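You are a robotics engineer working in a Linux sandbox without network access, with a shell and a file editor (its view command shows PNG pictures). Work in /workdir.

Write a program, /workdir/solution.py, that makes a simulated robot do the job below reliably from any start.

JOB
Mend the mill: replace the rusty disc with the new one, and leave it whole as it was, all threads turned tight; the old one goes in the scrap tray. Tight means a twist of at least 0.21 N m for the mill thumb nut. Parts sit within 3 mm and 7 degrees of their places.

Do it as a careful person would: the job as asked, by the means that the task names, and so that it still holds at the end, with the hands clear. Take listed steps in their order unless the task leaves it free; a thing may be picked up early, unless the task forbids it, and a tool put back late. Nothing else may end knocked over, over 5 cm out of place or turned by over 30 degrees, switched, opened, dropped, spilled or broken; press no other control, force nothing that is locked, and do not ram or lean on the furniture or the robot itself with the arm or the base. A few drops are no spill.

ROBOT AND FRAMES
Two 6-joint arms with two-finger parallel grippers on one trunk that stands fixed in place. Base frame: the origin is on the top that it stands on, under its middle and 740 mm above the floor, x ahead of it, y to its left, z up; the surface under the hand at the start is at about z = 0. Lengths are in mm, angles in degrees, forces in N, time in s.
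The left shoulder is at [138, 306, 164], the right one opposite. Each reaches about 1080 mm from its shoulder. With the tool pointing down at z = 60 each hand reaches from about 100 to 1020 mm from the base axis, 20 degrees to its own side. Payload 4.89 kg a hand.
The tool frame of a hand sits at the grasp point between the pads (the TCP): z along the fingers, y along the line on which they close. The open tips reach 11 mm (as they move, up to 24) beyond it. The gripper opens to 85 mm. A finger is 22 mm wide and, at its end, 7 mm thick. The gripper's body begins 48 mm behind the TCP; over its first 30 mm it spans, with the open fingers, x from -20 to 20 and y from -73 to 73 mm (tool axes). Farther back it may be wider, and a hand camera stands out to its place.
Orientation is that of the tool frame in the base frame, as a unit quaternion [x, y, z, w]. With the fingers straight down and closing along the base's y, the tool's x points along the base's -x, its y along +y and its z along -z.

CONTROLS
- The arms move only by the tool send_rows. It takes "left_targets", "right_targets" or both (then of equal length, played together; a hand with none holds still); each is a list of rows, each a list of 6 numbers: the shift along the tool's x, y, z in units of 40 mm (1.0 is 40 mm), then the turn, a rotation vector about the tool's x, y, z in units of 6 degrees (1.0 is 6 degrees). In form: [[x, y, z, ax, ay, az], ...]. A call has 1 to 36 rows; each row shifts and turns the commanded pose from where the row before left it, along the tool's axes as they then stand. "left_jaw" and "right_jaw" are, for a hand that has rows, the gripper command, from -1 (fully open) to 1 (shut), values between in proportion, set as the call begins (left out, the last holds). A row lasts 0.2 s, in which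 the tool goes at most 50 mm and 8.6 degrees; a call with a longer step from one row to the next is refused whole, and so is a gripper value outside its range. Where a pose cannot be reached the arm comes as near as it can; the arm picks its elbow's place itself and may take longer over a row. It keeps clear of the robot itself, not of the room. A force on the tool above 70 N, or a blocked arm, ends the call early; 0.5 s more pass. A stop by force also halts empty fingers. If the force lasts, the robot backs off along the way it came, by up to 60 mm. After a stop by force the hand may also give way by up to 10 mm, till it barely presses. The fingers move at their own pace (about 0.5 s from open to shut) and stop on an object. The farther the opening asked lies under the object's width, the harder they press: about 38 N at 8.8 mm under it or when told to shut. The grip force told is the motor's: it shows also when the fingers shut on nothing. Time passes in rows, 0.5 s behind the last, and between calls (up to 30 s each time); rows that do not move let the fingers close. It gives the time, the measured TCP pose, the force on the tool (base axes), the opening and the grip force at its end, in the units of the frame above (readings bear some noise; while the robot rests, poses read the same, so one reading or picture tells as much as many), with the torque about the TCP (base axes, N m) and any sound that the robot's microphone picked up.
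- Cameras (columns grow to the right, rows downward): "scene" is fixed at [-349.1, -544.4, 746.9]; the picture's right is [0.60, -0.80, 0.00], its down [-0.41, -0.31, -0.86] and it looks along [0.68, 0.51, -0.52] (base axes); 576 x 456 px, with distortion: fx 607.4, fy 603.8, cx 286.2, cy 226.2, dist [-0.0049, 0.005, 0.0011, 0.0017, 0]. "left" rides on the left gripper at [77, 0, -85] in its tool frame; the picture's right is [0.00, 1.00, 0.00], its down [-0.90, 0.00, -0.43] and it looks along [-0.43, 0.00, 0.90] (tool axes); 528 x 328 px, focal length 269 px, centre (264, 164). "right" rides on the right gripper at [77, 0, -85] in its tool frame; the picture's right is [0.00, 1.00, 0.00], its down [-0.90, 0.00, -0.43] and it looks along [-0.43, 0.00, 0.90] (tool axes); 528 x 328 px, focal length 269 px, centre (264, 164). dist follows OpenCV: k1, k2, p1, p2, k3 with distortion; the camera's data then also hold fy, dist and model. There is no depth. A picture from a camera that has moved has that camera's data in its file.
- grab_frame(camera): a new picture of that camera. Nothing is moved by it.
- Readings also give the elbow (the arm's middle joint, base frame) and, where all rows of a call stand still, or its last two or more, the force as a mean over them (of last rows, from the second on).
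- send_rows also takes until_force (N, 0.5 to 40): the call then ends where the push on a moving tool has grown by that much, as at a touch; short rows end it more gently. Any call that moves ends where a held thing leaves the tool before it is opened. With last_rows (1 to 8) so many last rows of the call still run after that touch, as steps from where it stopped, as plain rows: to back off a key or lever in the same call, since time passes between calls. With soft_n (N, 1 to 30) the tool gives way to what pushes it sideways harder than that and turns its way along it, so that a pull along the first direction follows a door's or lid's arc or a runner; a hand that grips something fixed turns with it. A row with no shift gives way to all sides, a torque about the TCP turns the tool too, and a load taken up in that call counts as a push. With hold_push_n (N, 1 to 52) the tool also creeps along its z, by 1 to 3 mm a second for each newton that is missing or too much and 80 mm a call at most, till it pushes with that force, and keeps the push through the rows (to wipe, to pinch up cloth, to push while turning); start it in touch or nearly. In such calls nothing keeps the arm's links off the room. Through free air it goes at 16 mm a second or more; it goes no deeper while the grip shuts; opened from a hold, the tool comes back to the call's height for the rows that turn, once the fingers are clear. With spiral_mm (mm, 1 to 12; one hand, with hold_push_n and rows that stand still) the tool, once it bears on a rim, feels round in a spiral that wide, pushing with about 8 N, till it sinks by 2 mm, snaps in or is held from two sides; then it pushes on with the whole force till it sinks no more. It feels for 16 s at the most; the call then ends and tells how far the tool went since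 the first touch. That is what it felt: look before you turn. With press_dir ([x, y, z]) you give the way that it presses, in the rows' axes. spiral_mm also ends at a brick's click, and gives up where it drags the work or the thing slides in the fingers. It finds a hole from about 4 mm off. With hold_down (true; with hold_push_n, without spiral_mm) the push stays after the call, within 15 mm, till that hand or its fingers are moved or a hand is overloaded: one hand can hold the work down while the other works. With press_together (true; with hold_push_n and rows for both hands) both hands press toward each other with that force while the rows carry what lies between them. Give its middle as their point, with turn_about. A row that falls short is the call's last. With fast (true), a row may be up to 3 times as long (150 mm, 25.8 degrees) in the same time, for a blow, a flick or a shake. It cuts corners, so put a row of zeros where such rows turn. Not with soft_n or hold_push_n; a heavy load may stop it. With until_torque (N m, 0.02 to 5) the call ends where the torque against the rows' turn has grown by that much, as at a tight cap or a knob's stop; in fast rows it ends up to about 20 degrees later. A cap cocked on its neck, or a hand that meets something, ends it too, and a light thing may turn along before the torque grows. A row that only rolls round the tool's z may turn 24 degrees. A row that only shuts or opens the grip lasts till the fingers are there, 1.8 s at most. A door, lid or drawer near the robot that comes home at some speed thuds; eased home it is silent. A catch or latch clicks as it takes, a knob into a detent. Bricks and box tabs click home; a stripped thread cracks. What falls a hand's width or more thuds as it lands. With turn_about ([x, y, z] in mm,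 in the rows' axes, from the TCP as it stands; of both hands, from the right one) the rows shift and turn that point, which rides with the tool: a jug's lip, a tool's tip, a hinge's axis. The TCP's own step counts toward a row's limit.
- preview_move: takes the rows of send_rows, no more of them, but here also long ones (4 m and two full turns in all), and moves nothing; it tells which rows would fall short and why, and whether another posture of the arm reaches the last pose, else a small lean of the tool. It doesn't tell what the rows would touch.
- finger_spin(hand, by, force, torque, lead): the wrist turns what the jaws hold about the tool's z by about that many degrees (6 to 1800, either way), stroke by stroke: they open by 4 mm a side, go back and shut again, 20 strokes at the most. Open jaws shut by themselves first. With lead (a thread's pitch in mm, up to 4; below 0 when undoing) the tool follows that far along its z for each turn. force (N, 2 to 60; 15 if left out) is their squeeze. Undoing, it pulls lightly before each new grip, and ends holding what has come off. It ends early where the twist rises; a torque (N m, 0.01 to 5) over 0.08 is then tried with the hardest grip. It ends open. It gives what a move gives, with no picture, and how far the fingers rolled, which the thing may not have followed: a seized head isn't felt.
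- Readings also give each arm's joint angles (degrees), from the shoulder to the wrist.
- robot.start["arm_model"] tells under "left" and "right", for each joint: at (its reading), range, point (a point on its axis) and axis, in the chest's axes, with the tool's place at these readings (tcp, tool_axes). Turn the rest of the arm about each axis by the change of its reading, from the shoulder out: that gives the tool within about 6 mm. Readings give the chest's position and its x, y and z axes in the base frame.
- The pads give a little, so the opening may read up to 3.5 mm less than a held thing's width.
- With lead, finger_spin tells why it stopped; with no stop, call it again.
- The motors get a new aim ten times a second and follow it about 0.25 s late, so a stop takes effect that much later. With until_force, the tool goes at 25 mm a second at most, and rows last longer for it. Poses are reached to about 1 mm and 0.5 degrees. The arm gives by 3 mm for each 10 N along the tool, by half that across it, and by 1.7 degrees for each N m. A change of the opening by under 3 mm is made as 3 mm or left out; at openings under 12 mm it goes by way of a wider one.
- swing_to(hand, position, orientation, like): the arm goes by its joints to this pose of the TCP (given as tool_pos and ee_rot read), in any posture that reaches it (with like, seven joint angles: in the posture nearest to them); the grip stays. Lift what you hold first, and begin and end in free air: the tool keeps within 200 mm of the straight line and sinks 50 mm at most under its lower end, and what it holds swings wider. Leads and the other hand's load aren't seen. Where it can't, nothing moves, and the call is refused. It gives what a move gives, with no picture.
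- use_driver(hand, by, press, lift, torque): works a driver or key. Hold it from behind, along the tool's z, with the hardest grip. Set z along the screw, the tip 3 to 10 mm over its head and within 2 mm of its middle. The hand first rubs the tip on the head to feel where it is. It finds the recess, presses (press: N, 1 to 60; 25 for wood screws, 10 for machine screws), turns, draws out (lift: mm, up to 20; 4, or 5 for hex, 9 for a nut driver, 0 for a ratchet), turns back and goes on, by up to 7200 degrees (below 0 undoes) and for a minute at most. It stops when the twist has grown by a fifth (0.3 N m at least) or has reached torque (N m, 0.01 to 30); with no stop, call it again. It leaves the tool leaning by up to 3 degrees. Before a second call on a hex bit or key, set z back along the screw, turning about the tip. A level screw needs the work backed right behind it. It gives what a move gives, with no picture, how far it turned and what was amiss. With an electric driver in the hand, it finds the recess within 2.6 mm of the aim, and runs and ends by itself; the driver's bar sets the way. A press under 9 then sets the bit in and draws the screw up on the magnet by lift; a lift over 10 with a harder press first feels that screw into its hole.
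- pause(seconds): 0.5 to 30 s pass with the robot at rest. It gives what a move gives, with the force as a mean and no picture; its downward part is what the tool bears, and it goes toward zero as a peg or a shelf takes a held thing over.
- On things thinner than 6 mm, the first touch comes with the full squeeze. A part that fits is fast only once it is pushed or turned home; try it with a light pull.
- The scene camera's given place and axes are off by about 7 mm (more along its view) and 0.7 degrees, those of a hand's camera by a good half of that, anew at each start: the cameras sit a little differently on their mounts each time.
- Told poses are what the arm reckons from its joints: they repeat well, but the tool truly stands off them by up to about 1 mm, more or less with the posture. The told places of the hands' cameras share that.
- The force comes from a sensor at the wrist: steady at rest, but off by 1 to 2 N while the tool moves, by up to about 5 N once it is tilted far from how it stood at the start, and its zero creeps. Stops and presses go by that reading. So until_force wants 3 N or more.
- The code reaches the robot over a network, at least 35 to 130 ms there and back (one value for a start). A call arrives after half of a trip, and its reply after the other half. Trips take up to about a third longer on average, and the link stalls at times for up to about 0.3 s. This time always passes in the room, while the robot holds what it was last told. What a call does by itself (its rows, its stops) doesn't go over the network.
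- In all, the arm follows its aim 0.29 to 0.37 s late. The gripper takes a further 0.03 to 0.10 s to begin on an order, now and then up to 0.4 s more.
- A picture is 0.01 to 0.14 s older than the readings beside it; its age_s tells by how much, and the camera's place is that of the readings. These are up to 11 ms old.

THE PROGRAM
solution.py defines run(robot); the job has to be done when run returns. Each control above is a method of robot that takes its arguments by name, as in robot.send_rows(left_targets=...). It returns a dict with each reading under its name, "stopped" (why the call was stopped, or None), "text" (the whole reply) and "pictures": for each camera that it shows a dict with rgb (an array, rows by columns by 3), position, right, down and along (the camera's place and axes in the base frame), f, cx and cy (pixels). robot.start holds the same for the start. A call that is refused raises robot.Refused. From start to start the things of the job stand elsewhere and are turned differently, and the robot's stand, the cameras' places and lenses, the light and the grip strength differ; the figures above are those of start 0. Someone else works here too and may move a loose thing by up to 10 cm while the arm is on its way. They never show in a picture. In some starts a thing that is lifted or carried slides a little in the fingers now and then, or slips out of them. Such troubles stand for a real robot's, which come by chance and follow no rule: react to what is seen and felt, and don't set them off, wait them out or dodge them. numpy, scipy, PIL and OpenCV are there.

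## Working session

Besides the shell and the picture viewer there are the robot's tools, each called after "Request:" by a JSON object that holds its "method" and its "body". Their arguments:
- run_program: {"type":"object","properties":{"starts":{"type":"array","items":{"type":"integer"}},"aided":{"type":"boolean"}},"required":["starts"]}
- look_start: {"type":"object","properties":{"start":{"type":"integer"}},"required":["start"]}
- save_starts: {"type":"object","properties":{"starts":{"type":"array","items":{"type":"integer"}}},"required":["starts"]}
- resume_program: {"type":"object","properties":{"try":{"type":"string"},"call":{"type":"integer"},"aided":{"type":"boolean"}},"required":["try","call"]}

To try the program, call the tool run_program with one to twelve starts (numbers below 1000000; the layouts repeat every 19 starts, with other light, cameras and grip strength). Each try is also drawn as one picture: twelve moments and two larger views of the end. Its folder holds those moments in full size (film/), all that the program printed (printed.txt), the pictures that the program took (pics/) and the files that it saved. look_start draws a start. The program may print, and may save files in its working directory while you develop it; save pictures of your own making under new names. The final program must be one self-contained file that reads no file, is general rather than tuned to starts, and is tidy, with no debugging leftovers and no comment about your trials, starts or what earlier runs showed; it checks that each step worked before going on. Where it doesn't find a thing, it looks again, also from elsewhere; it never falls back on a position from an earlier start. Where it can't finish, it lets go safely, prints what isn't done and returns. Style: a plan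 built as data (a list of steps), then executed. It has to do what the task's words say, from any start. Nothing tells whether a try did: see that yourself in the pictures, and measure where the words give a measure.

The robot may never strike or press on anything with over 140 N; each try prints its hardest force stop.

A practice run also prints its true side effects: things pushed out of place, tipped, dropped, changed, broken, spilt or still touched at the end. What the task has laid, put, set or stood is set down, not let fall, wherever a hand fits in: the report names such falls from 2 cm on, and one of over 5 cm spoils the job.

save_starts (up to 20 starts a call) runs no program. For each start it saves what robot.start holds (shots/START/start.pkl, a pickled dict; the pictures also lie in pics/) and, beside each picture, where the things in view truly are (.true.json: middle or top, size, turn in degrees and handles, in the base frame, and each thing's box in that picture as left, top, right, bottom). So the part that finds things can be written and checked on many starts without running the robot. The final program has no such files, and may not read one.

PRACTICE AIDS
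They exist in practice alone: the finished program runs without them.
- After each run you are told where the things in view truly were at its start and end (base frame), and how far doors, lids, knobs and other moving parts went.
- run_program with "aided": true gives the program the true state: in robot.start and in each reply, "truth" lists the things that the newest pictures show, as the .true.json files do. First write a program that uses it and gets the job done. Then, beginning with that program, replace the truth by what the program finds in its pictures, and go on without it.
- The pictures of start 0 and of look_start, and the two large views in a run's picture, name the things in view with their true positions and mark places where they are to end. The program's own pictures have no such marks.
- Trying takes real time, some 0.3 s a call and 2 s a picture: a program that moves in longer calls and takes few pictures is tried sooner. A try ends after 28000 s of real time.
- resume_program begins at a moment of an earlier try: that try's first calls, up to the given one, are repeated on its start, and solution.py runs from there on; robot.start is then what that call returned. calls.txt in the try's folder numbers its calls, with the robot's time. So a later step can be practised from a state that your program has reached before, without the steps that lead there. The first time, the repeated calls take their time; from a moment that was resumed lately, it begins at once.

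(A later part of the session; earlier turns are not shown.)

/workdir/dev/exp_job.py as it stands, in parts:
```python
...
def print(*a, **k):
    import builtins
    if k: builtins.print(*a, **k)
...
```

Request:
{"method": "run_program", "body": {"starts": [212,213,214,215,216,217,218,219,220,221,222,223]}}

```text
start 212: the program ran to its end; ended at 732 s after 419 calls; force stops 0; side effects: none; picture: runs/051_start212/film.png
truly, at the start (base frame, mm): feed auger middle [220.0, -60.0, 115.0], turned -90.0 degrees; corn hopper middle [220.0, -60.0, 89.0], turned -90.0 degrees; mill crank middle [220.0, -100.0, 170.0], turned -90.0 degrees; mill thumb nut middle [220.0, -60.0, 171.0], turned -90.0 degrees; scrap top [280.0, 240.0, 4.0], turned -90.0 degrees; corn mill leaflet middle [506.0, -370.0, 133.0], turned -85.0 degrees
truly, at the end (base frame, mm): new disc middle [220.0, -61.0, 54.0], turned 91.0 degrees; mill runner middle [220.0, -59.0, 74.0], turned -89.0 degrees; feed auger middle [220.0, -60.0, 115.0], turned -93.0 degrees; corn hopper middle [220.0, -61.0, 89.0], turned -90.0 degrees; mill crank middle [220.0, -99.0, 170.0], turned -90.0 degrees; mill thumb nut middle [220.0, -60.0, 171.0], turned 163.0 degrees; rusty disc middle [280.0, 241.0, 12.0], turned 45.0 degrees; scrap top [280.0, 240.0, 4.0], turned -90.0 degrees; scrap tray middle [280.0, 240.0, 13.0], turned -90.0 degrees
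The mill is mended.

start 213: the program ran to its end; ended at 678 s after 415 calls; force stops 0; side effects: none; picture: runs/051_start213/film.png
truly, at the start (base frame, mm): new disc middle [182.0, -216.0, 8.0], turned 33.0 degrees; feed auger middle [220.0, -60.0, 115.0], turned -90.0 degrees; corn hopper middle [220.0, -60.0, 89.0], turned -90.0 degrees; mill crank middle [220.0, -100.0, 170.0], turned -90.0 degrees; mill thumb nut middle [220.0, -60.0, 171.0], turned -90.0 degrees; scrap top [280.0, 240.0, 4.0], turned -90.0 degrees; corn mill leaflet middle [453.0, -319.0, 133.0], turned -109.0 degrees; scrap tray middle [280.0, 240.0, 13.0], turned -90.0 degrees
truly, at the end (base frame, mm): new disc middle [220.0, -59.0, 54.0], turned -90.0 degrees; mill runner middle [220.0, -60.0, 74.0], turned -91.0 degrees; feed auger middle [220.0, -60.0, 115.0], turned -92.0 degrees; corn hopper middle [220.0, -61.0, 89.0], turned -90.0 degrees; mill crank middle [219.0, -99.0, 170.0], turned -91.0 degrees; mill thumb nut middle [220.0, -60.0, 171.0], turned 165.0 degrees; rusty disc middle [279.0, 241.0, 12.0], turned -180.0 degrees; scrap top [280.0, 240.0, 4.0], turned -90.0 degrees; scrap tray middle [280.0, 240.0, 13.0], turned -90.0 degrees
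The mill is mended.

start 214: the program ran to its end; ended at 800 s after 491 calls; force stops 0; side effects: none; picture: runs/051_start214/film.png
truly, at the start (base frame, mm): new disc middle [365.0, -89.0, 8.0], turned -68.0 degrees; mill runner middle [370.0, 140.0, 74.0], turned -90.0 degrees; feed auger middle [370.0, 140.0, 115.0], turned -90.0 degrees; corn hopper middle [370.0, 140.0, 89.0], turned -90.0 degrees; mill crank middle [370.0, 100.0, 170.0], turned -90.0 degrees; mill thumb nut middle [370.0, 140.0, 171.0], turned -90.0 degrees; scrap top [430.0, 440.0, 4.0], turned -90.0 degrees; scrap tray middle [430.0, 440.0, 13.0], turned -90.0 degrees; corn mill leaflet middle [630.0, -87.0, 133.0], turned -77.0 degrees
truly, at the end (base frame, mm): new disc middle [370.0, 141.0, 54.0], turned -91.0 degrees; mill runner middle [370.0, 140.0, 74.0], turned -91.0 degrees; feed auger middle [370.0, 140.0, 115.0], turned -92.0 degrees; corn hopper middle [370.0, 141.0, 89.0], turned -91.0 degrees; mill crank middle [370.0, 101.0, 170.0], turned -90.0 degrees; mill thumb nut middle [370.0, 140.0, 171.0], turned 144.0 degrees; rusty disc middle [430.0, 440.0, 12.0], turned -90.0 degrees; scrap top [430.0, 440.0, 4.0], turned -90.0 degrees
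Could not take off the auger: the part slipped out of the fingers.
Could not put on the auger: the part slipped out of the fingers.
The mill is mended.

start 215: the program ran to its end; ended at 677 s after 426 calls; force stops 0; side effects: none; picture: runs/051_start215/film.png
truly, at the start (base frame, mm): new disc middle [243.0, -197.0, 8.0], turned 133.0 degrees; mill runner middle [370.0, -110.0, 74.0], turned -90.0 degrees; feed auger middle [370.0, -110.0, 115.0], turned -90.0 degrees; corn hopper middle [370.0, -110.0, 89.0], turned -90.0 degrees; mill crank middle [370.0, -150.0, 170.0], turned -90.0 degrees; mill thumb nut middle [370.0, -110.0, 171.0], turned -90.0 degrees; scrap top [430.0, 190.0, 4.0], turned -90.0 degrees; corn mill leaflet middle [656.0, -369.0, 133.0], turned -83.0 degrees; scrap tray middle [430.0, 190.0, 13.0], turned -90.0 degrees
truly, at the end (base frame, mm): new disc middle [370.0, -109.0, 54.0], turned 90.0 degrees; mill runner middle [370.0, -110.0, 74.0], turned -90.0 degrees; feed auger middle [370.0, -110.0, 115.0], turned -92.0 degrees; corn hopper middle [370.0, -110.0, 89.0], turned -89.0 degrees; mill crank middle [369.0, -149.0, 170.0], turned -91.0 degrees; mill thumb nut middle [370.0, -110.0, 171.0], turned 159.0 degrees; rusty disc middle [431.0, 192.0, 12.0], turned -45.0 degrees; scrap top [430.0, 190.0, 4.0], turned -90.0 degrees; scrap tray middle [430.0, 190.0, 13.0], turned -90.0 degrees
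The mill is mended.

start 216: the program ran to its end; ended at 749 s after 458 calls; force stops 0; side effects: none; picture: runs/051_start216/film.png
truly, at the start (base frame, mm): new disc middle [261.0, -34.0, 8.0], turned -80.0 degrees; mill runner middle [420.0, 40.0, 74.0], turned -90.0 degrees; feed auger middle [420.0, 40.0, 115.0], turned -90.0 degrees; corn hopper middle [420.0, 40.0, 89.0], turned -90.0 degrees; mill crank middle [420.0, 0.0, 170.0], turned -90.0 degrees; mill thumb nut middle [420.0, 40.0, 171.0], turned -90.0 degrees; scrap top [480.0, 340.0, 4.0], turned -90.0 degrees; corn mill leaflet middle [680.0, -231.0, 133.0], turned -105.0 degrees; scrap tray middle [480.0, 340.0, 13.0], turned -90.0 degrees
truly, at the end (base frame, mm): new disc middle [420.0, 41.0, 54.0], turned -91.0 degrees; mill runner middle [420.0, 40.0, 74.0], turned -89.0 degrees; feed auger middle [420.0, 40.0, 115.0], turned -91.0 degrees; corn hopper middle [420.0, 40.0, 89.0], turned 90.0 degrees; mill crank middle [420.0, 1.0, 170.0], turned -90.0 degrees; mill thumb nut middle [420.0, 40.0, 171.0], turned 143.0 degrees; rusty disc middle [480.0, 341.0, 12.0], turned -86.0 degrees; scrap top [480.0, 340.0, 4.0], turned -90.0 degrees
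Could not take off the auger: the part slipped out of the fingers.
Could not put on the hopper: the fingers met something on the way to the hopper.
The mill is mended.

start 217: the program ran to its end; ended at 840 s after 506 calls; force stops 0; side effects: none; picture: runs/051_start217/film.png
truly, at the start (base frame, mm): new disc middle [197.0, -206.0, 8.0], turned 87.0 degrees; mill runner middle [370.0, -110.0, 74.0], turned -90.0 degrees; feed auger middle [370.0, -110.0, 115.0], turned -90.0 degrees; corn hopper middle [370.0, -110.0, 89.0], turned -90.0 degrees; mill crank middle [370.0, -150.0, 170.0], turned -90.0 degrees; mill thumb nut middle [370.0, -110.0, 171.0], turned -90.0 degrees; scrap top [430.0, 190.0, 4.0], turned -90.0 degrees; corn mill leaflet middle [577.0, -401.0, 133.0], turned -88.0 degrees; scrap tray middle [430.0, 190.0, 13.0], turned -90.0 degrees
truly, at the end (base frame, mm): new disc middle [370.0, -109.0, 54.0], turned 90.0 degrees; mill runner middle [370.0, -109.0, 74.0], turned -150.0 degrees; feed auger middle [370.0, -110.0, 115.0], turned -91.0 degrees; corn hopper middle [371.0, -109.0, 89.0], turned -91.0 degrees; mill crank middle [370.0, -149.0, 170.0], turned -90.0 degrees; mill thumb nut middle [370.0, -110.0, 171.0], turned 163.0 degrees; rusty disc middle [359.0, 192.0, 12.0], turned -74.0 degrees; scrap top [393.0, 187.0, 4.0], turned -108.0 degrees; scrap tray middle [393.0, 187.0, 13.0], turned -108.0 degrees
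Could not put on the runner: the part slipped out of the fingers.
Could not put on the runner: the runner is not to be found within reach.
Could not put on the runner: the runner is not to be found within reach.
Could not put on the runner: the runner is not to be found within reach.
The mill is mended.

start 218: the program ran to its end; ended at 738 s after 450 calls; force stops 0; side effects: none; picture: runs/051_start218/film.png
truly, at the start (base frame, mm): new disc middle [190.0, -150.0, 8.0], turned -103.0 degrees; mill runner middle [420.0, 40.0, 74.0], turned -90.0 degrees; feed auger middle [420.0, 40.0, 115.0], turned -90.0 degrees; corn hopper middle [420.0, 40.0, 89.0], turned -90.0 degrees; mill crank middle [420.0, 0.0, 170.0], turned -90.0 degrees; mill thumb nut middle [420.0, 40.0, 171.0], turned -90.0 degrees; scrap top [480.0, 340.0, 4.0], turned -90.0 degrees; corn mill leaflet middle [603.0, -275.0, 133.0], turned -85.0 degrees; scrap tray middle [480.0, 340.0, 13.0], turned -90.0 degrees
truly, at the end (base frame, mm): new disc middle [420.0, 41.0, 54.0], turned -90.0 degrees; mill runner middle [420.0, 40.0, 74.0], turned -89.0 degrees; feed auger middle [420.0, 40.0, 115.0], turned -92.0 degrees; corn hopper middle [420.0, 39.0, 89.0], turned -90.0 degrees; mill crank middle [420.0, 1.0, 170.0], turned -90.0 degrees; mill thumb nut middle [420.0, 40.0, 171.0], turned 161.0 degrees; rusty disc middle [480.0, 340.0, 12.0], turned -102.0 degrees; scrap top [480.0, 340.0, 4.0], turned -90.0 degrees
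Could not put the rusty disc in the scrap tray: the part slipped out of the fingers.
Could not put on the new disc: the fingers did not get the new disc.
The mill is mended.

start 219: the program ran to its end; ended at 694 s after 413 calls; force stops 0; side effects: none; picture: runs/051_start219/film.png
truly, at the start (base frame, mm): new disc middle [287.0, 13.0, 8.0], turned 142.0 degrees; mill runner middle [420.0, 90.0, 74.0], turned -90.0 degrees; feed auger middle [420.0, 90.0, 115.0], turned -90.0 degrees; corn hopper middle [420.0, 90.0, 89.0], turned -90.0 degrees; mill crank middle [420.0, 50.0, 170.0], turned -90.0 degrees; mill thumb nut middle [420.0, 90.0, 171.0], turned -90.0 degrees; scrap top [480.0, 390.0, 4.0], turned -90.0 degrees; scrap tray middle [480.0, 390.0, 13.0], turned -90.0 degrees; corn mill leaflet middle [702.0, -56.0, 133.0], turned -91.0 degrees
truly, at the end (base frame, mm): new disc middle [420.0, 91.0, 54.0], turned 89.0 degrees; mill runner middle [420.0, 90.0, 74.0], turned -90.0 degrees; feed auger middle [420.0, 90.0, 115.0], turned -92.0 degrees; corn hopper middle [420.0, 91.0, 89.0], turned -90.0 degrees; mill crank middle [420.0, 51.0, 170.0], turned -91.0 degrees; mill thumb nut middle [420.0, 90.0, 171.0], turned 155.0 degrees; rusty disc middle [481.0, 391.0, 12.0], turned -90.0 degrees; scrap top [480.0, 390.0, 4.0], turned -90.0 degrees
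The mill is mended.

start 220: the program ran to its end; ended at 693 s after 440 calls; force stops 0; side effects: none; picture: runs/051_start220/film.png
truly, at the start (base frame, mm): new disc middle [200.0, 37.0, 8.0], turned 35.0 degrees; mill runner middle [420.0, 40.0, 74.0], turned -90.0 degrees; feed auger middle [420.0, 40.0, 115.0], turned -90.0 degrees; corn hopper middle [420.0, 40.0, 89.0], turned -90.0 degrees; mill crank middle [420.0, 0.0, 170.0], turned -90.0 degrees; mill thumb nut middle [420.0, 40.0, 171.0], turned -90.0 degrees; scrap top [480.0, 340.0, 4.0], turned -90.0 degrees; corn mill leaflet middle [594.0, -211.0, 133.0], turned -91.0 degrees; scrap tray middle [480.0, 340.0, 13.0], turned -90.0 degrees
truly, at the end (base frame, mm): new disc middle [420.0, 41.0, 54.0], turned 90.0 degrees; mill runner middle [420.0, 40.0, 74.0], turned -90.0 degrees; feed auger middle [420.0, 40.0, 115.0], turned -92.0 degrees; corn hopper middle [421.0, 40.0, 89.0], turned -90.0 degrees; mill crank middle [420.0, 1.0, 170.0], turned -91.0 degrees; mill thumb nut middle [420.0, 40.0, 171.0], turned 165.0 degrees; rusty disc middle [479.0, 341.0, 12.0], turned -90.0 degrees; scrap top [480.0, 340.0, 4.0], turned -90.0 degrees
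Could not put on the runner: the fingers did not get the runner.
The mill is mended.

start 221: the program ran to its end; ended at 680 s after 414 calls; force stops 0; side effects: none; picture: runs/051_start221/film.png
truly, at the start (base frame, mm): new disc middle [196.0, -306.0, 8.0], turned -128.0 degrees; mill runner middle [420.0, -60.0, 74.0], turned -90.0 degrees; feed auger middle [420.0, -60.0, 115.0], turned -90.0 degrees; corn hopper middle [420.0, -60.0, 89.0], turned -90.0 degrees; mill crank middle [420.0, -100.0, 170.0], turned -90.0 degrees; mill thumb nut middle [420.0, -60.0, 171.0], turned -90.0 degrees; scrap top [480.0, 240.0, 4.0], turned -90.0 degrees; corn mill leaflet middle [596.0, -395.0, 133.0], turned -104.0 degrees; scrap tray middle [480.0, 240.0, 13.0], turned -90.0 degrees
truly, at the end (base frame, mm): new disc middle [420.0, -59.0, 54.0], turned -90.0 degrees; mill runner middle [420.0, -60.0, 74.0], turned -90.0 degrees; feed auger middle [420.0, -60.0, 115.0], turned -91.0 degrees; corn hopper middle [421.0, -60.0, 89.0], turned -90.0 degrees; mill crank middle [420.0, -99.0, 170.0], turned -91.0 degrees; mill thumb nut middle [420.0, -60.0, 171.0], turned 162.0 degrees; rusty disc middle [481.0, 240.0, 12.0], turned -90.0 degrees; scrap top [480.0, 240.0, 4.0], turned -90.0 degrees; scrap tray middle [480.0, 240.0, 13.0], turned -90.0 degrees
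The mill is mended.

start 222: the program ran to its end; ended at 757 s after 450 calls; force stops 0; side effects: none; picture: runs/051_start222/film.png
truly, at the start (base frame, mm): new disc middle [144.0, 217.0, 8.0], turned -33.0 degrees; mill runner middle [270.0, 140.0, 74.0], turned -90.0 degrees; feed auger middle [270.0, 140.0, 115.0], turned -90.0 degrees; corn hopper middle [270.0, 140.0, 89.0], turned -90.0 degrees; mill crank middle [270.0, 100.0, 170.0], turned -90.0 degrees; mill thumb nut middle [270.0, 140.0, 171.0], turned -90.0 degrees; scrap top [330.0, 440.0, 4.0], turned -90.0 degrees; corn mill leaflet middle [510.0, -122.0, 133.0], turned -84.0 degrees; scrap tray middle [330.0, 440.0, 13.0], turned -90.0 degrees
truly, at the end (base frame, mm): new disc middle [270.0, 140.0, 54.0], turned -90.0 degrees; mill runner middle [270.0, 140.0, 74.0], turned -91.0 degrees; feed auger middle [270.0, 140.0, 115.0], turned -92.0 degrees; corn hopper middle [270.0, 139.0, 89.0], turned -90.0 degrees; mill crank middle [270.0, 101.0, 170.0], turned -90.0 degrees; mill thumb nut middle [270.0, 140.0, 171.0], turned 161.0 degrees; rusty disc middle [331.0, 440.0, 12.0], turned -95.0 degrees; scrap top [330.0, 440.0, 4.0], turned -90.0 degrees
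The mill is mended.

start 223: the program ran to its end; ended at 746 s after 442 calls; force stops 0; side effects: none; picture: runs/051_start223/film.png
truly, at the start (base frame, mm): new disc middle [139.0, -78.0, 8.0], turned -32.0 degrees; mill runner middle [320.0, 140.0, 74.0], turned -90.0 degrees; feed auger middle [320.0, 140.0, 115.0], turned -90.0 degrees; corn hopper middle [320.0, 140.0, 89.0], turned -90.0 degrees; mill crank middle [320.0, 100.0, 170.0], turned -90.0 degrees; mill thumb nut middle [320.0, 140.0, 171.0], turned -90.0 degrees; scrap top [380.0, 440.0, 4.0], turned -90.0 degrees; scrap tray middle [380.0, 440.0, 13.0], turned -90.0 degrees; corn mill leaflet middle [468.0, -224.0, 133.0], turned -103.0 degrees
truly, at the end (base frame, mm): new disc middle [320.0, 140.0, 54.0], turned 90.0 degrees; mill runner middle [320.0, 140.0, 74.0], turned -92.0 degrees; feed auger middle [320.0, 140.0, 115.0], turned -92.0 degrees; corn hopper middle [320.0, 140.0, 89.0], turned -90.0 degrees; mill crank middle [320.0, 101.0, 170.0], turned -91.0 degrees; mill thumb nut middle [320.0, 140.0, 171.0], turned 161.0 degrees; rusty disc middle [381.0, 439.0, 12.0], turned -90.0 degrees; scrap top [380.0, 440.0, 4.0], turned -90.0 degrees
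Could not put on the thumb nut: the fingers did not get the thumb nut.
The mill is mended.
```

```bash
cd /workdir; ls runs/051_start217/pics | grep png | tr '\n' ' '; grep grab runs/051_start217/calls.txt | tr '\n' ';'; python3 - <<'E'
import cv2,numpy as np,glob
fs=sorted(glob.glob('runs/051_start217/pics/*_left.png'))[21:41]
ims=[]
for f in fs:
    im=cv2.imread(f); cv2.putText(im,f[-12:-9],(5,20),0,.6,(0,255,255),2); ims.append(im)
cv2.imwrite('v/a.png',cv2.resize(np.vstack([np.hstack(ims[i:i+4]) for i in range(0,20,4)]),None,fx=.8,fy=.8,interpolation=cv2.INTER_AREA))
E
```

```text
000_left.png 000_right.png 000_scene.png 009_left.png 013_left.png 017_left.png 021_left.png 025_left.png 029_left.png 033_left.png 037_left.png 041_left.png 153_left.png 174_left.png 195_left.png 215_left.png 235_left.png 239_left.png 258_left.png 262_left.png 265_left.png 270_left.png 279_left.png 289_left.png 309_left.png 312_left.png 315_left.png 319_left.png 322_left.png 325_left.png 331_left.png 335_left.png 338_left.png 341_left.png 344_left.png 347_left.png 354_left.png 357_left.png 360_left.png 363_left.png 366_left.png 370_left.png 374_left.png 380_left.png 383_left.png 386_left.png 390_left.png 400_left.png 404_left.png 411_left.png 422_left.png 432_left.png 442_left.png 451_left.png 463_left.png 467_left.png 473_left.png 480_left.png 490_left.png 558_left.png 7 13.1 s grab_frame;10 18.0 s grab_frame;13 23.9 s grab_frame;16 29.9 s grab_frame;19 38.1 s grab_frame;22 43.6 s grab_frame;25 50.8 s grab_frame;28 55.1 s grab_frame;31 61.5 s grab_frame;126 192.5 s grab_frame;145 220.9 s grab_frame;163 258.2 s grab_frame;181 294.9 s grab_frame;199 331.9 s grab_frame;203 335.2 s grab_frame;220 373.4 s grab_frame;224 375.9 s grab_frame;227 381.2 s grab_frame;231 386.4 s grab_frame;240 399.9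 s grab_frame;249 416.3 s grab_frame;268 440.5 s grab_frame;271 445.6 s grab_frame;274 451.5 s grab_frame;277 456.6 s grab_frame;280 461.4 s grab_frame;283 467.7 s grab_frame;289 475.1 s grab_frame;292 480.2 s grab_frame;295 485.9 s grab_frame;298 491.0 s grab_frame;301 495.9 s grab_frame;304 502.3 s grab_frame;310 509.8 s grab_frame;313 514.9 s grab_frame;316 520.6 s grab_frame;319 525.9 s grab_frame;322 530.6 s grab_frame;325 537.0 s grab_frame;329 542.4 s grab_frame;335 547.4 s grab_frame;338 552.4 s grab_frame;341 558.2 s grab_frame;345 563.5 s grab_frame;354 578.0 s grab_frame;358 586.9 s grab_frame;365 595.8 s grab_frame;375 611.6 s grab_frame;384 630.1 s grab_frame;394 646.0 s grab_frame;403 661.7 s grab_frame;414 677.7 s grab_frame;418 683.3 s grab_frame;424 689.1 s grab_frame;431 697.3 s grab_frame;440 710.7 s grab_frame;505 836.1 s grab_frame;
```

View /workdir/v/a.png

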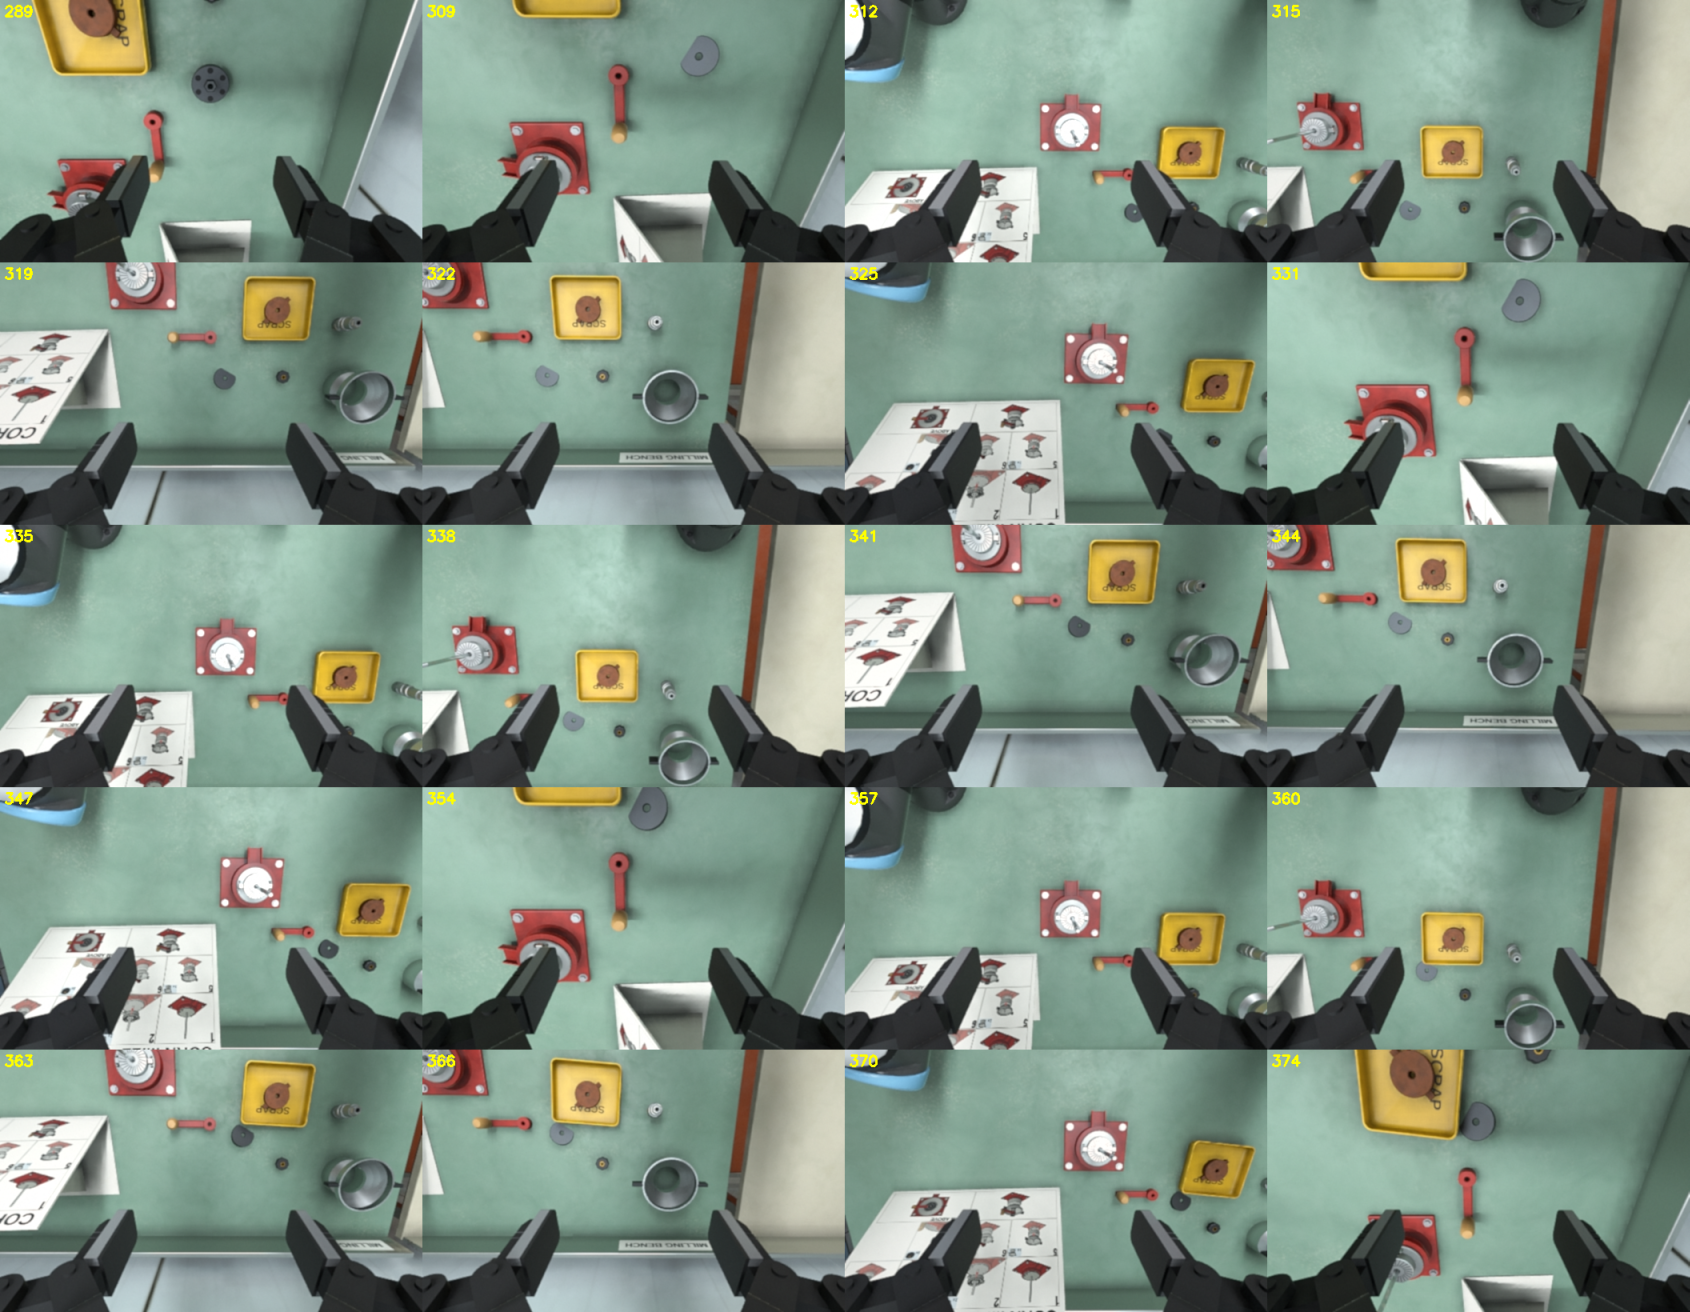

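```bash
cd /workdir; sed -n '249,268p' runs/051_start217/calls.txt | tr '\n' ';'; cp solution.py old/solution_051.py; python3 - <<'E'
import cv2,numpy as np,glob
fs=sorted(glob.glob('runs/051_start217/pics/*_left.png'))[41:49]
ims=[]
for f in fs:
    im=cv2.imread(f); cv2.putText(im,f[-12:-9],(5,20),0,.6,(0,255,255),2); ims.append(im)
cv2.imwrite('v/a.png',cv2.resize(np.vstack([np.hstack(ims[i:i+4]) for i in range(0,8,4)]),None,fx=.8,fy=.8,interpolation=cv2.INTER_AREA))
E
cat > solution.py <<'E'
def run(robot):
    r = robot.start
    print(r.get('stopped'), r.get('left_tool_pos'), r.get('left_ee_rot'), r.get('left_contact_force'), r.get('left_width'))
    r = robot.grab_frame(camera='left')
    print([(t['centre'], t['foot_top_z'], t['yaw'], t['tilt']) for t in r['truth'] if t['name']=='mill runner'])
E
```

```text
249 416.3 s grab_frame;250 416.7 s preview_move;251 419.4 s send_rows;252 420.6 s send_rows;253 423.3 s send_rows;254 424.3 s send_rows;255 425.2 s send_rows;256 426.2 s send_rows;257 427.6 s send_rows;258 429.2 s send_rows;259 430.4 s send_rows;260 431.5 s send_rows;261 433.3 s send_rows;262 434.2 s send_rows;263 435.8 s send_rows;264 437.5 s send_rows;265 437.6 s preview_move;266 439.5 s send_rows;267 440.4 s send_rows;268 440.5 s grab_frame;
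```

View /workdir/v/a.png

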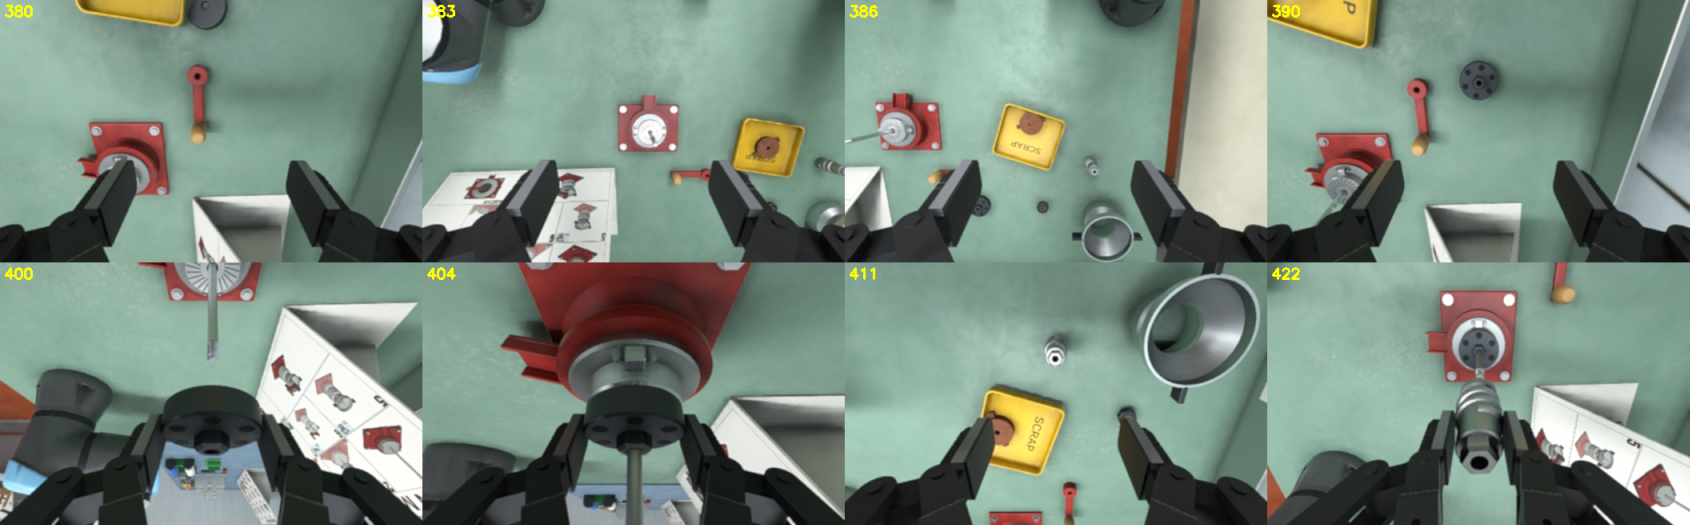

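```bash
cd /workdir; cp old/solution_051.py solution.py; python3 - <<'E'
import glob,re
for f in sorted(glob.glob('runs/0*/log.txt')):
    L=open(f).read().split('\n'); step=''
    for i,l in enumerate(L):
        if '# STEP' in l: step=l[10:]
        if 'TROUBLE' in l and ('slipped' in l or 'swung' in l) and ('disc' in step or 'runner' in step):
            nm='runner' if 'runner' in step else 'new disc' if 'new' in step else 'rusty disc'
            nx=next((x for x in L[i:] if 'LOCATE '+nm in x),'')
            m=re.search(r'tilt (\d+)',nx); p=re.search(r'(\S+) (\[.*?\]) yaw (\S+) tilt (\S+)',L[i-1])
            print(f[5:-8],step[:24],'|',p and (p.group(1)[:28],p.group(2),p.group(4)),'-> tilt',m and m.group(1), re.search(r'known \S+',nx) and re.search(r'known \S+',nx).group(0))
E
cat dev/exp_piv.py | head -50
```

```text
019_start3 take off the runner | ('move<travel<set_down', '[429.4, 153.9, 74.0]', '33.1') -> tilt 0 known 3.5
019_start3 lay the new disc ready | ('move<lift<pick', '[320.0, -216.5, 167.5]', '19.8') -> tilt 0 known 3.0
020_start19 put on the new disc | ('move<lift<pick', '[649.9, 286.3, 314.4]', '32.8') -> tilt 0 known 2.0
020_start21 put the rusty disc in th | ('feel<lift<pick', '[270.3, -105.1, 109.3]', '32.9') -> tilt None None
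020_start23 take off the runner | ('move<travel<set_down', '[430.7, 154.3, 127.0]', '33.2') -> tilt 0 known 12.0
020_start34 lay the new disc ready | ('move<lift<pick', '[229.0, -224.0, 151.5]', '20.0') -> tilt 0 known 7.9
020_start34 lay the new disc ready | ('move<lift<pick', '[236.6, -227.9, 239.9]', '20.1') -> tilt 0 known 4.3
020_start34 put on the new disc | ('move<lift<pick', '[540.3, 134.4, 191.9]', '32.8') -> tilt 0 known 6.6
020_start34 put on the new disc | ('move<lift<pick', '[533.4, 135.6, 199.9]', '32.9') -> tilt 0 known 9.1
021_start38 drop rusty disc | ('feel<lift<pick', '[320.1, 95.6, 162.1]', '32.9') -> tilt None None
021_start46 drop runner | ('move<lift<pick', '[609.5, 113.0, 158.9]', '32.9') -> tilt 0 known 4.8
022_start20 put on the new disc | ('move_along<travel<thread_on', '[381.2, 110.2, 133.8]', '33.1') -> tilt 0 known 163.4
025_start64 take off the runner | ('feel<travel<set_down', '[420.0, 47.5, 113.1]', '33.0') -> tilt 0 known 0.5
029_start75 take off the runner | ('feel<travel<set_down', '[419.9, 95.6, 135.2]', '32.8') -> tilt 0 known 0.2
030_start100 take off the runner | ('feel<travel<set_down', '[370.6, 145.2, 122.5]', '32.9') -> tilt 0 known 0.3
030_start106 put on the new disc | ('move_along<travel<thread_on', '[354.0, 43.7, 238.5]', '33.0') -> tilt 0 known 50.7
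031_start108 put the rusty disc in th | ('feel<travel<set_down', '[269.8, 135.0, 173.2]', '32.8') -> tilt 0 known 3.0
031_start115 take off the runner | ('move_along<travel<set_down', '[480.1, 254.3, 62.8]', '33.4') -> tilt 0 known 14.6
031_start116 put on the new disc | ('move_along<travel<thread_on', '[215.8, -258.4, 108.8]', '33.2') -> tilt 0 known 34.1
032_start122 put on the new disc | ('move_along<travel<thread_on', '[235.1, -180.1, 139.5]', '33.1') -> tilt 0 known 24.1
039_start124 put on the runner | ('move_along<travel<thread_on', '[559.0, 233.3, 102.8]', '32.9') -> tilt 0 known 81.2
039_start132 take off the runner | ('feel<travel<set_down', '[419.6, 95.8, 125.3]', '32.9') -> tilt 0 known 1.1
039_start139 put the rusty disc in th | ('feel<travel<set_down', '[369.8, -104.4, 103.6]', '33.1') -> tilt 0 known 2.1
041_start148 put on the new disc | ('move_along<travel<set_down', '[229.1, -222.8, 238.0]', '0.2') -> tilt 0 known 8.6
041_start156 put on the new disc | ('move_along<travel<thread_on', '[182.1, -193.1, 120.2]', '32.9') -> tilt 0 known 29.0
042_start165 put on the new disc | ('move_along<travel<thread_on', '[228.8, 12.7, 120.0]', '32.9') -> tilt 0 known 59.7
048_start170 take off the runner | ('feel<travel<set_down', '[419.7, 94.1, 133.9]', '32.9') -> tilt 0 known 0.8
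050_start182 put on the new disc | ('move_along<travel<thread_on', '[264.0, 42.0, 117.9]', '33.2') -> tilt 0 known 56.6


def run(robot):
    arm = Arm(robot, 'left')
    def tell(tag):
        r = robot.grab_frame(camera='left'); t = [t for t in r['truth'] if t['name'] in ('new disc', 'mill runner') and abs(t['centre'][1] - arm.pos[1]) < 40]
        print(tag, arm.reply['t'], arm.pos, arm.width, arm.reading('contact_force'), t and (t[0]['centre'], t[0]['tilt']), (arm.reply['stopped'] or '')[:60])
    tell('start')
    p = replace(arm.aim, pos=vec(270, -45, 24.5) if arm.aim.yaw > 0 else vec(480, 350, 24.5))
    ahead = about_z(p.yaw)[:, 0]
    arm.move_along(spaced([arm.aim, p.at_height(242), replace(p, pos=p.pos + 25 * ahead + 42 * UP, lean=45)], STRIDE)); tell('above')
    print(arm.feel(arm.aim.raised(-50), 3, step=3)); tell('down')
    for k in range(5):
        t = replace(arm.aim, pos=arm.aim.pos - 10 * ahead)
        arm.follow(arm.way_to(t, 2), hold_push_n=15, press_dir=(arm.rot.T @ -UP).tolist()); arm.trust_readings(); tell(k)
    arm.jaws(72); tell('open')
```

```bash
cd /workdir; ls runs/051_start216/film | head -20; python3 - <<'E'
import cv2,numpy as np,glob
fs=sorted(glob.glob('runs/051_start216/pics/*_left.png'))
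fl=sorted(glob.glob('runs/051_start216/film/*'))
a=[cv2.resize(cv2.imread(f),(792,492),interpolation=cv2.INTER_CUBIC) for f in (fs[3],fs[-1])]
cv2.imwrite('v/a.png',np.hstack(a))
E
```

```text
00_0s.png
01_40s.png
02_63s.png
03_101s.png
04_130s.png
05_184s.png
06_231s.png
07_323s.png
08_406s.png
09_565s.png
10_662s.png
11_749s.png
```

View /workdir/v/a.png

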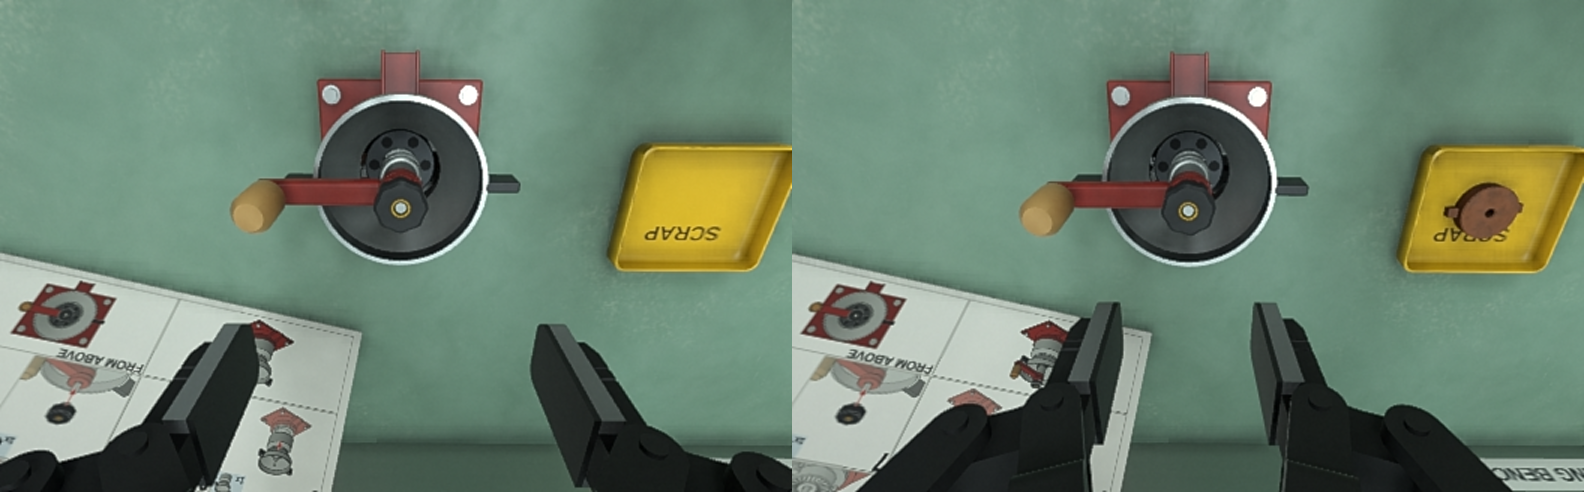

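View /workdir/runs/051_start216/film.png

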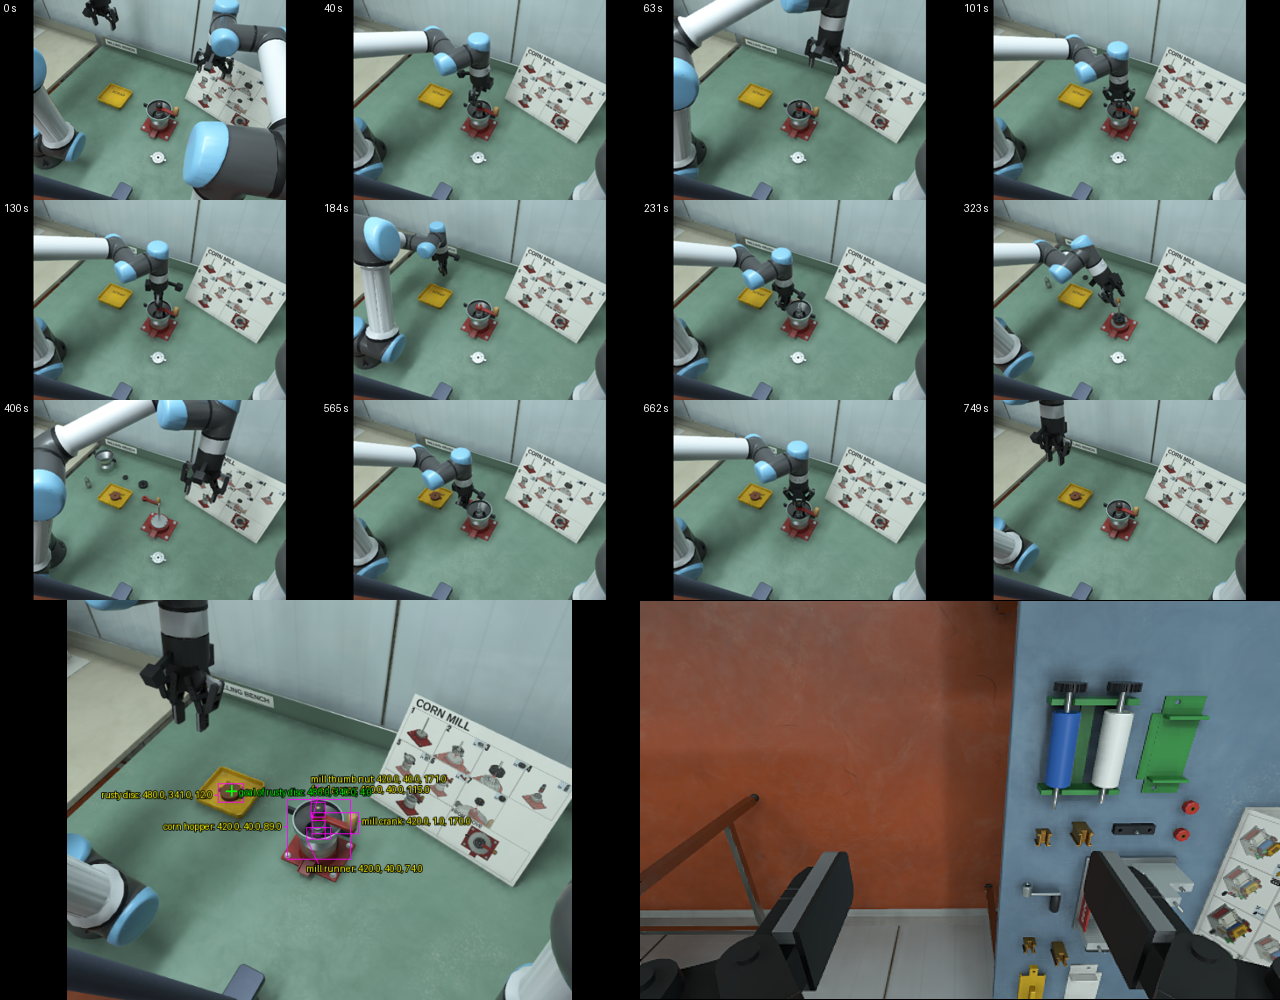

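```bash
cd /workdir; cat src/*.py | cmp - solution.py && echo same
```

```text
same
```

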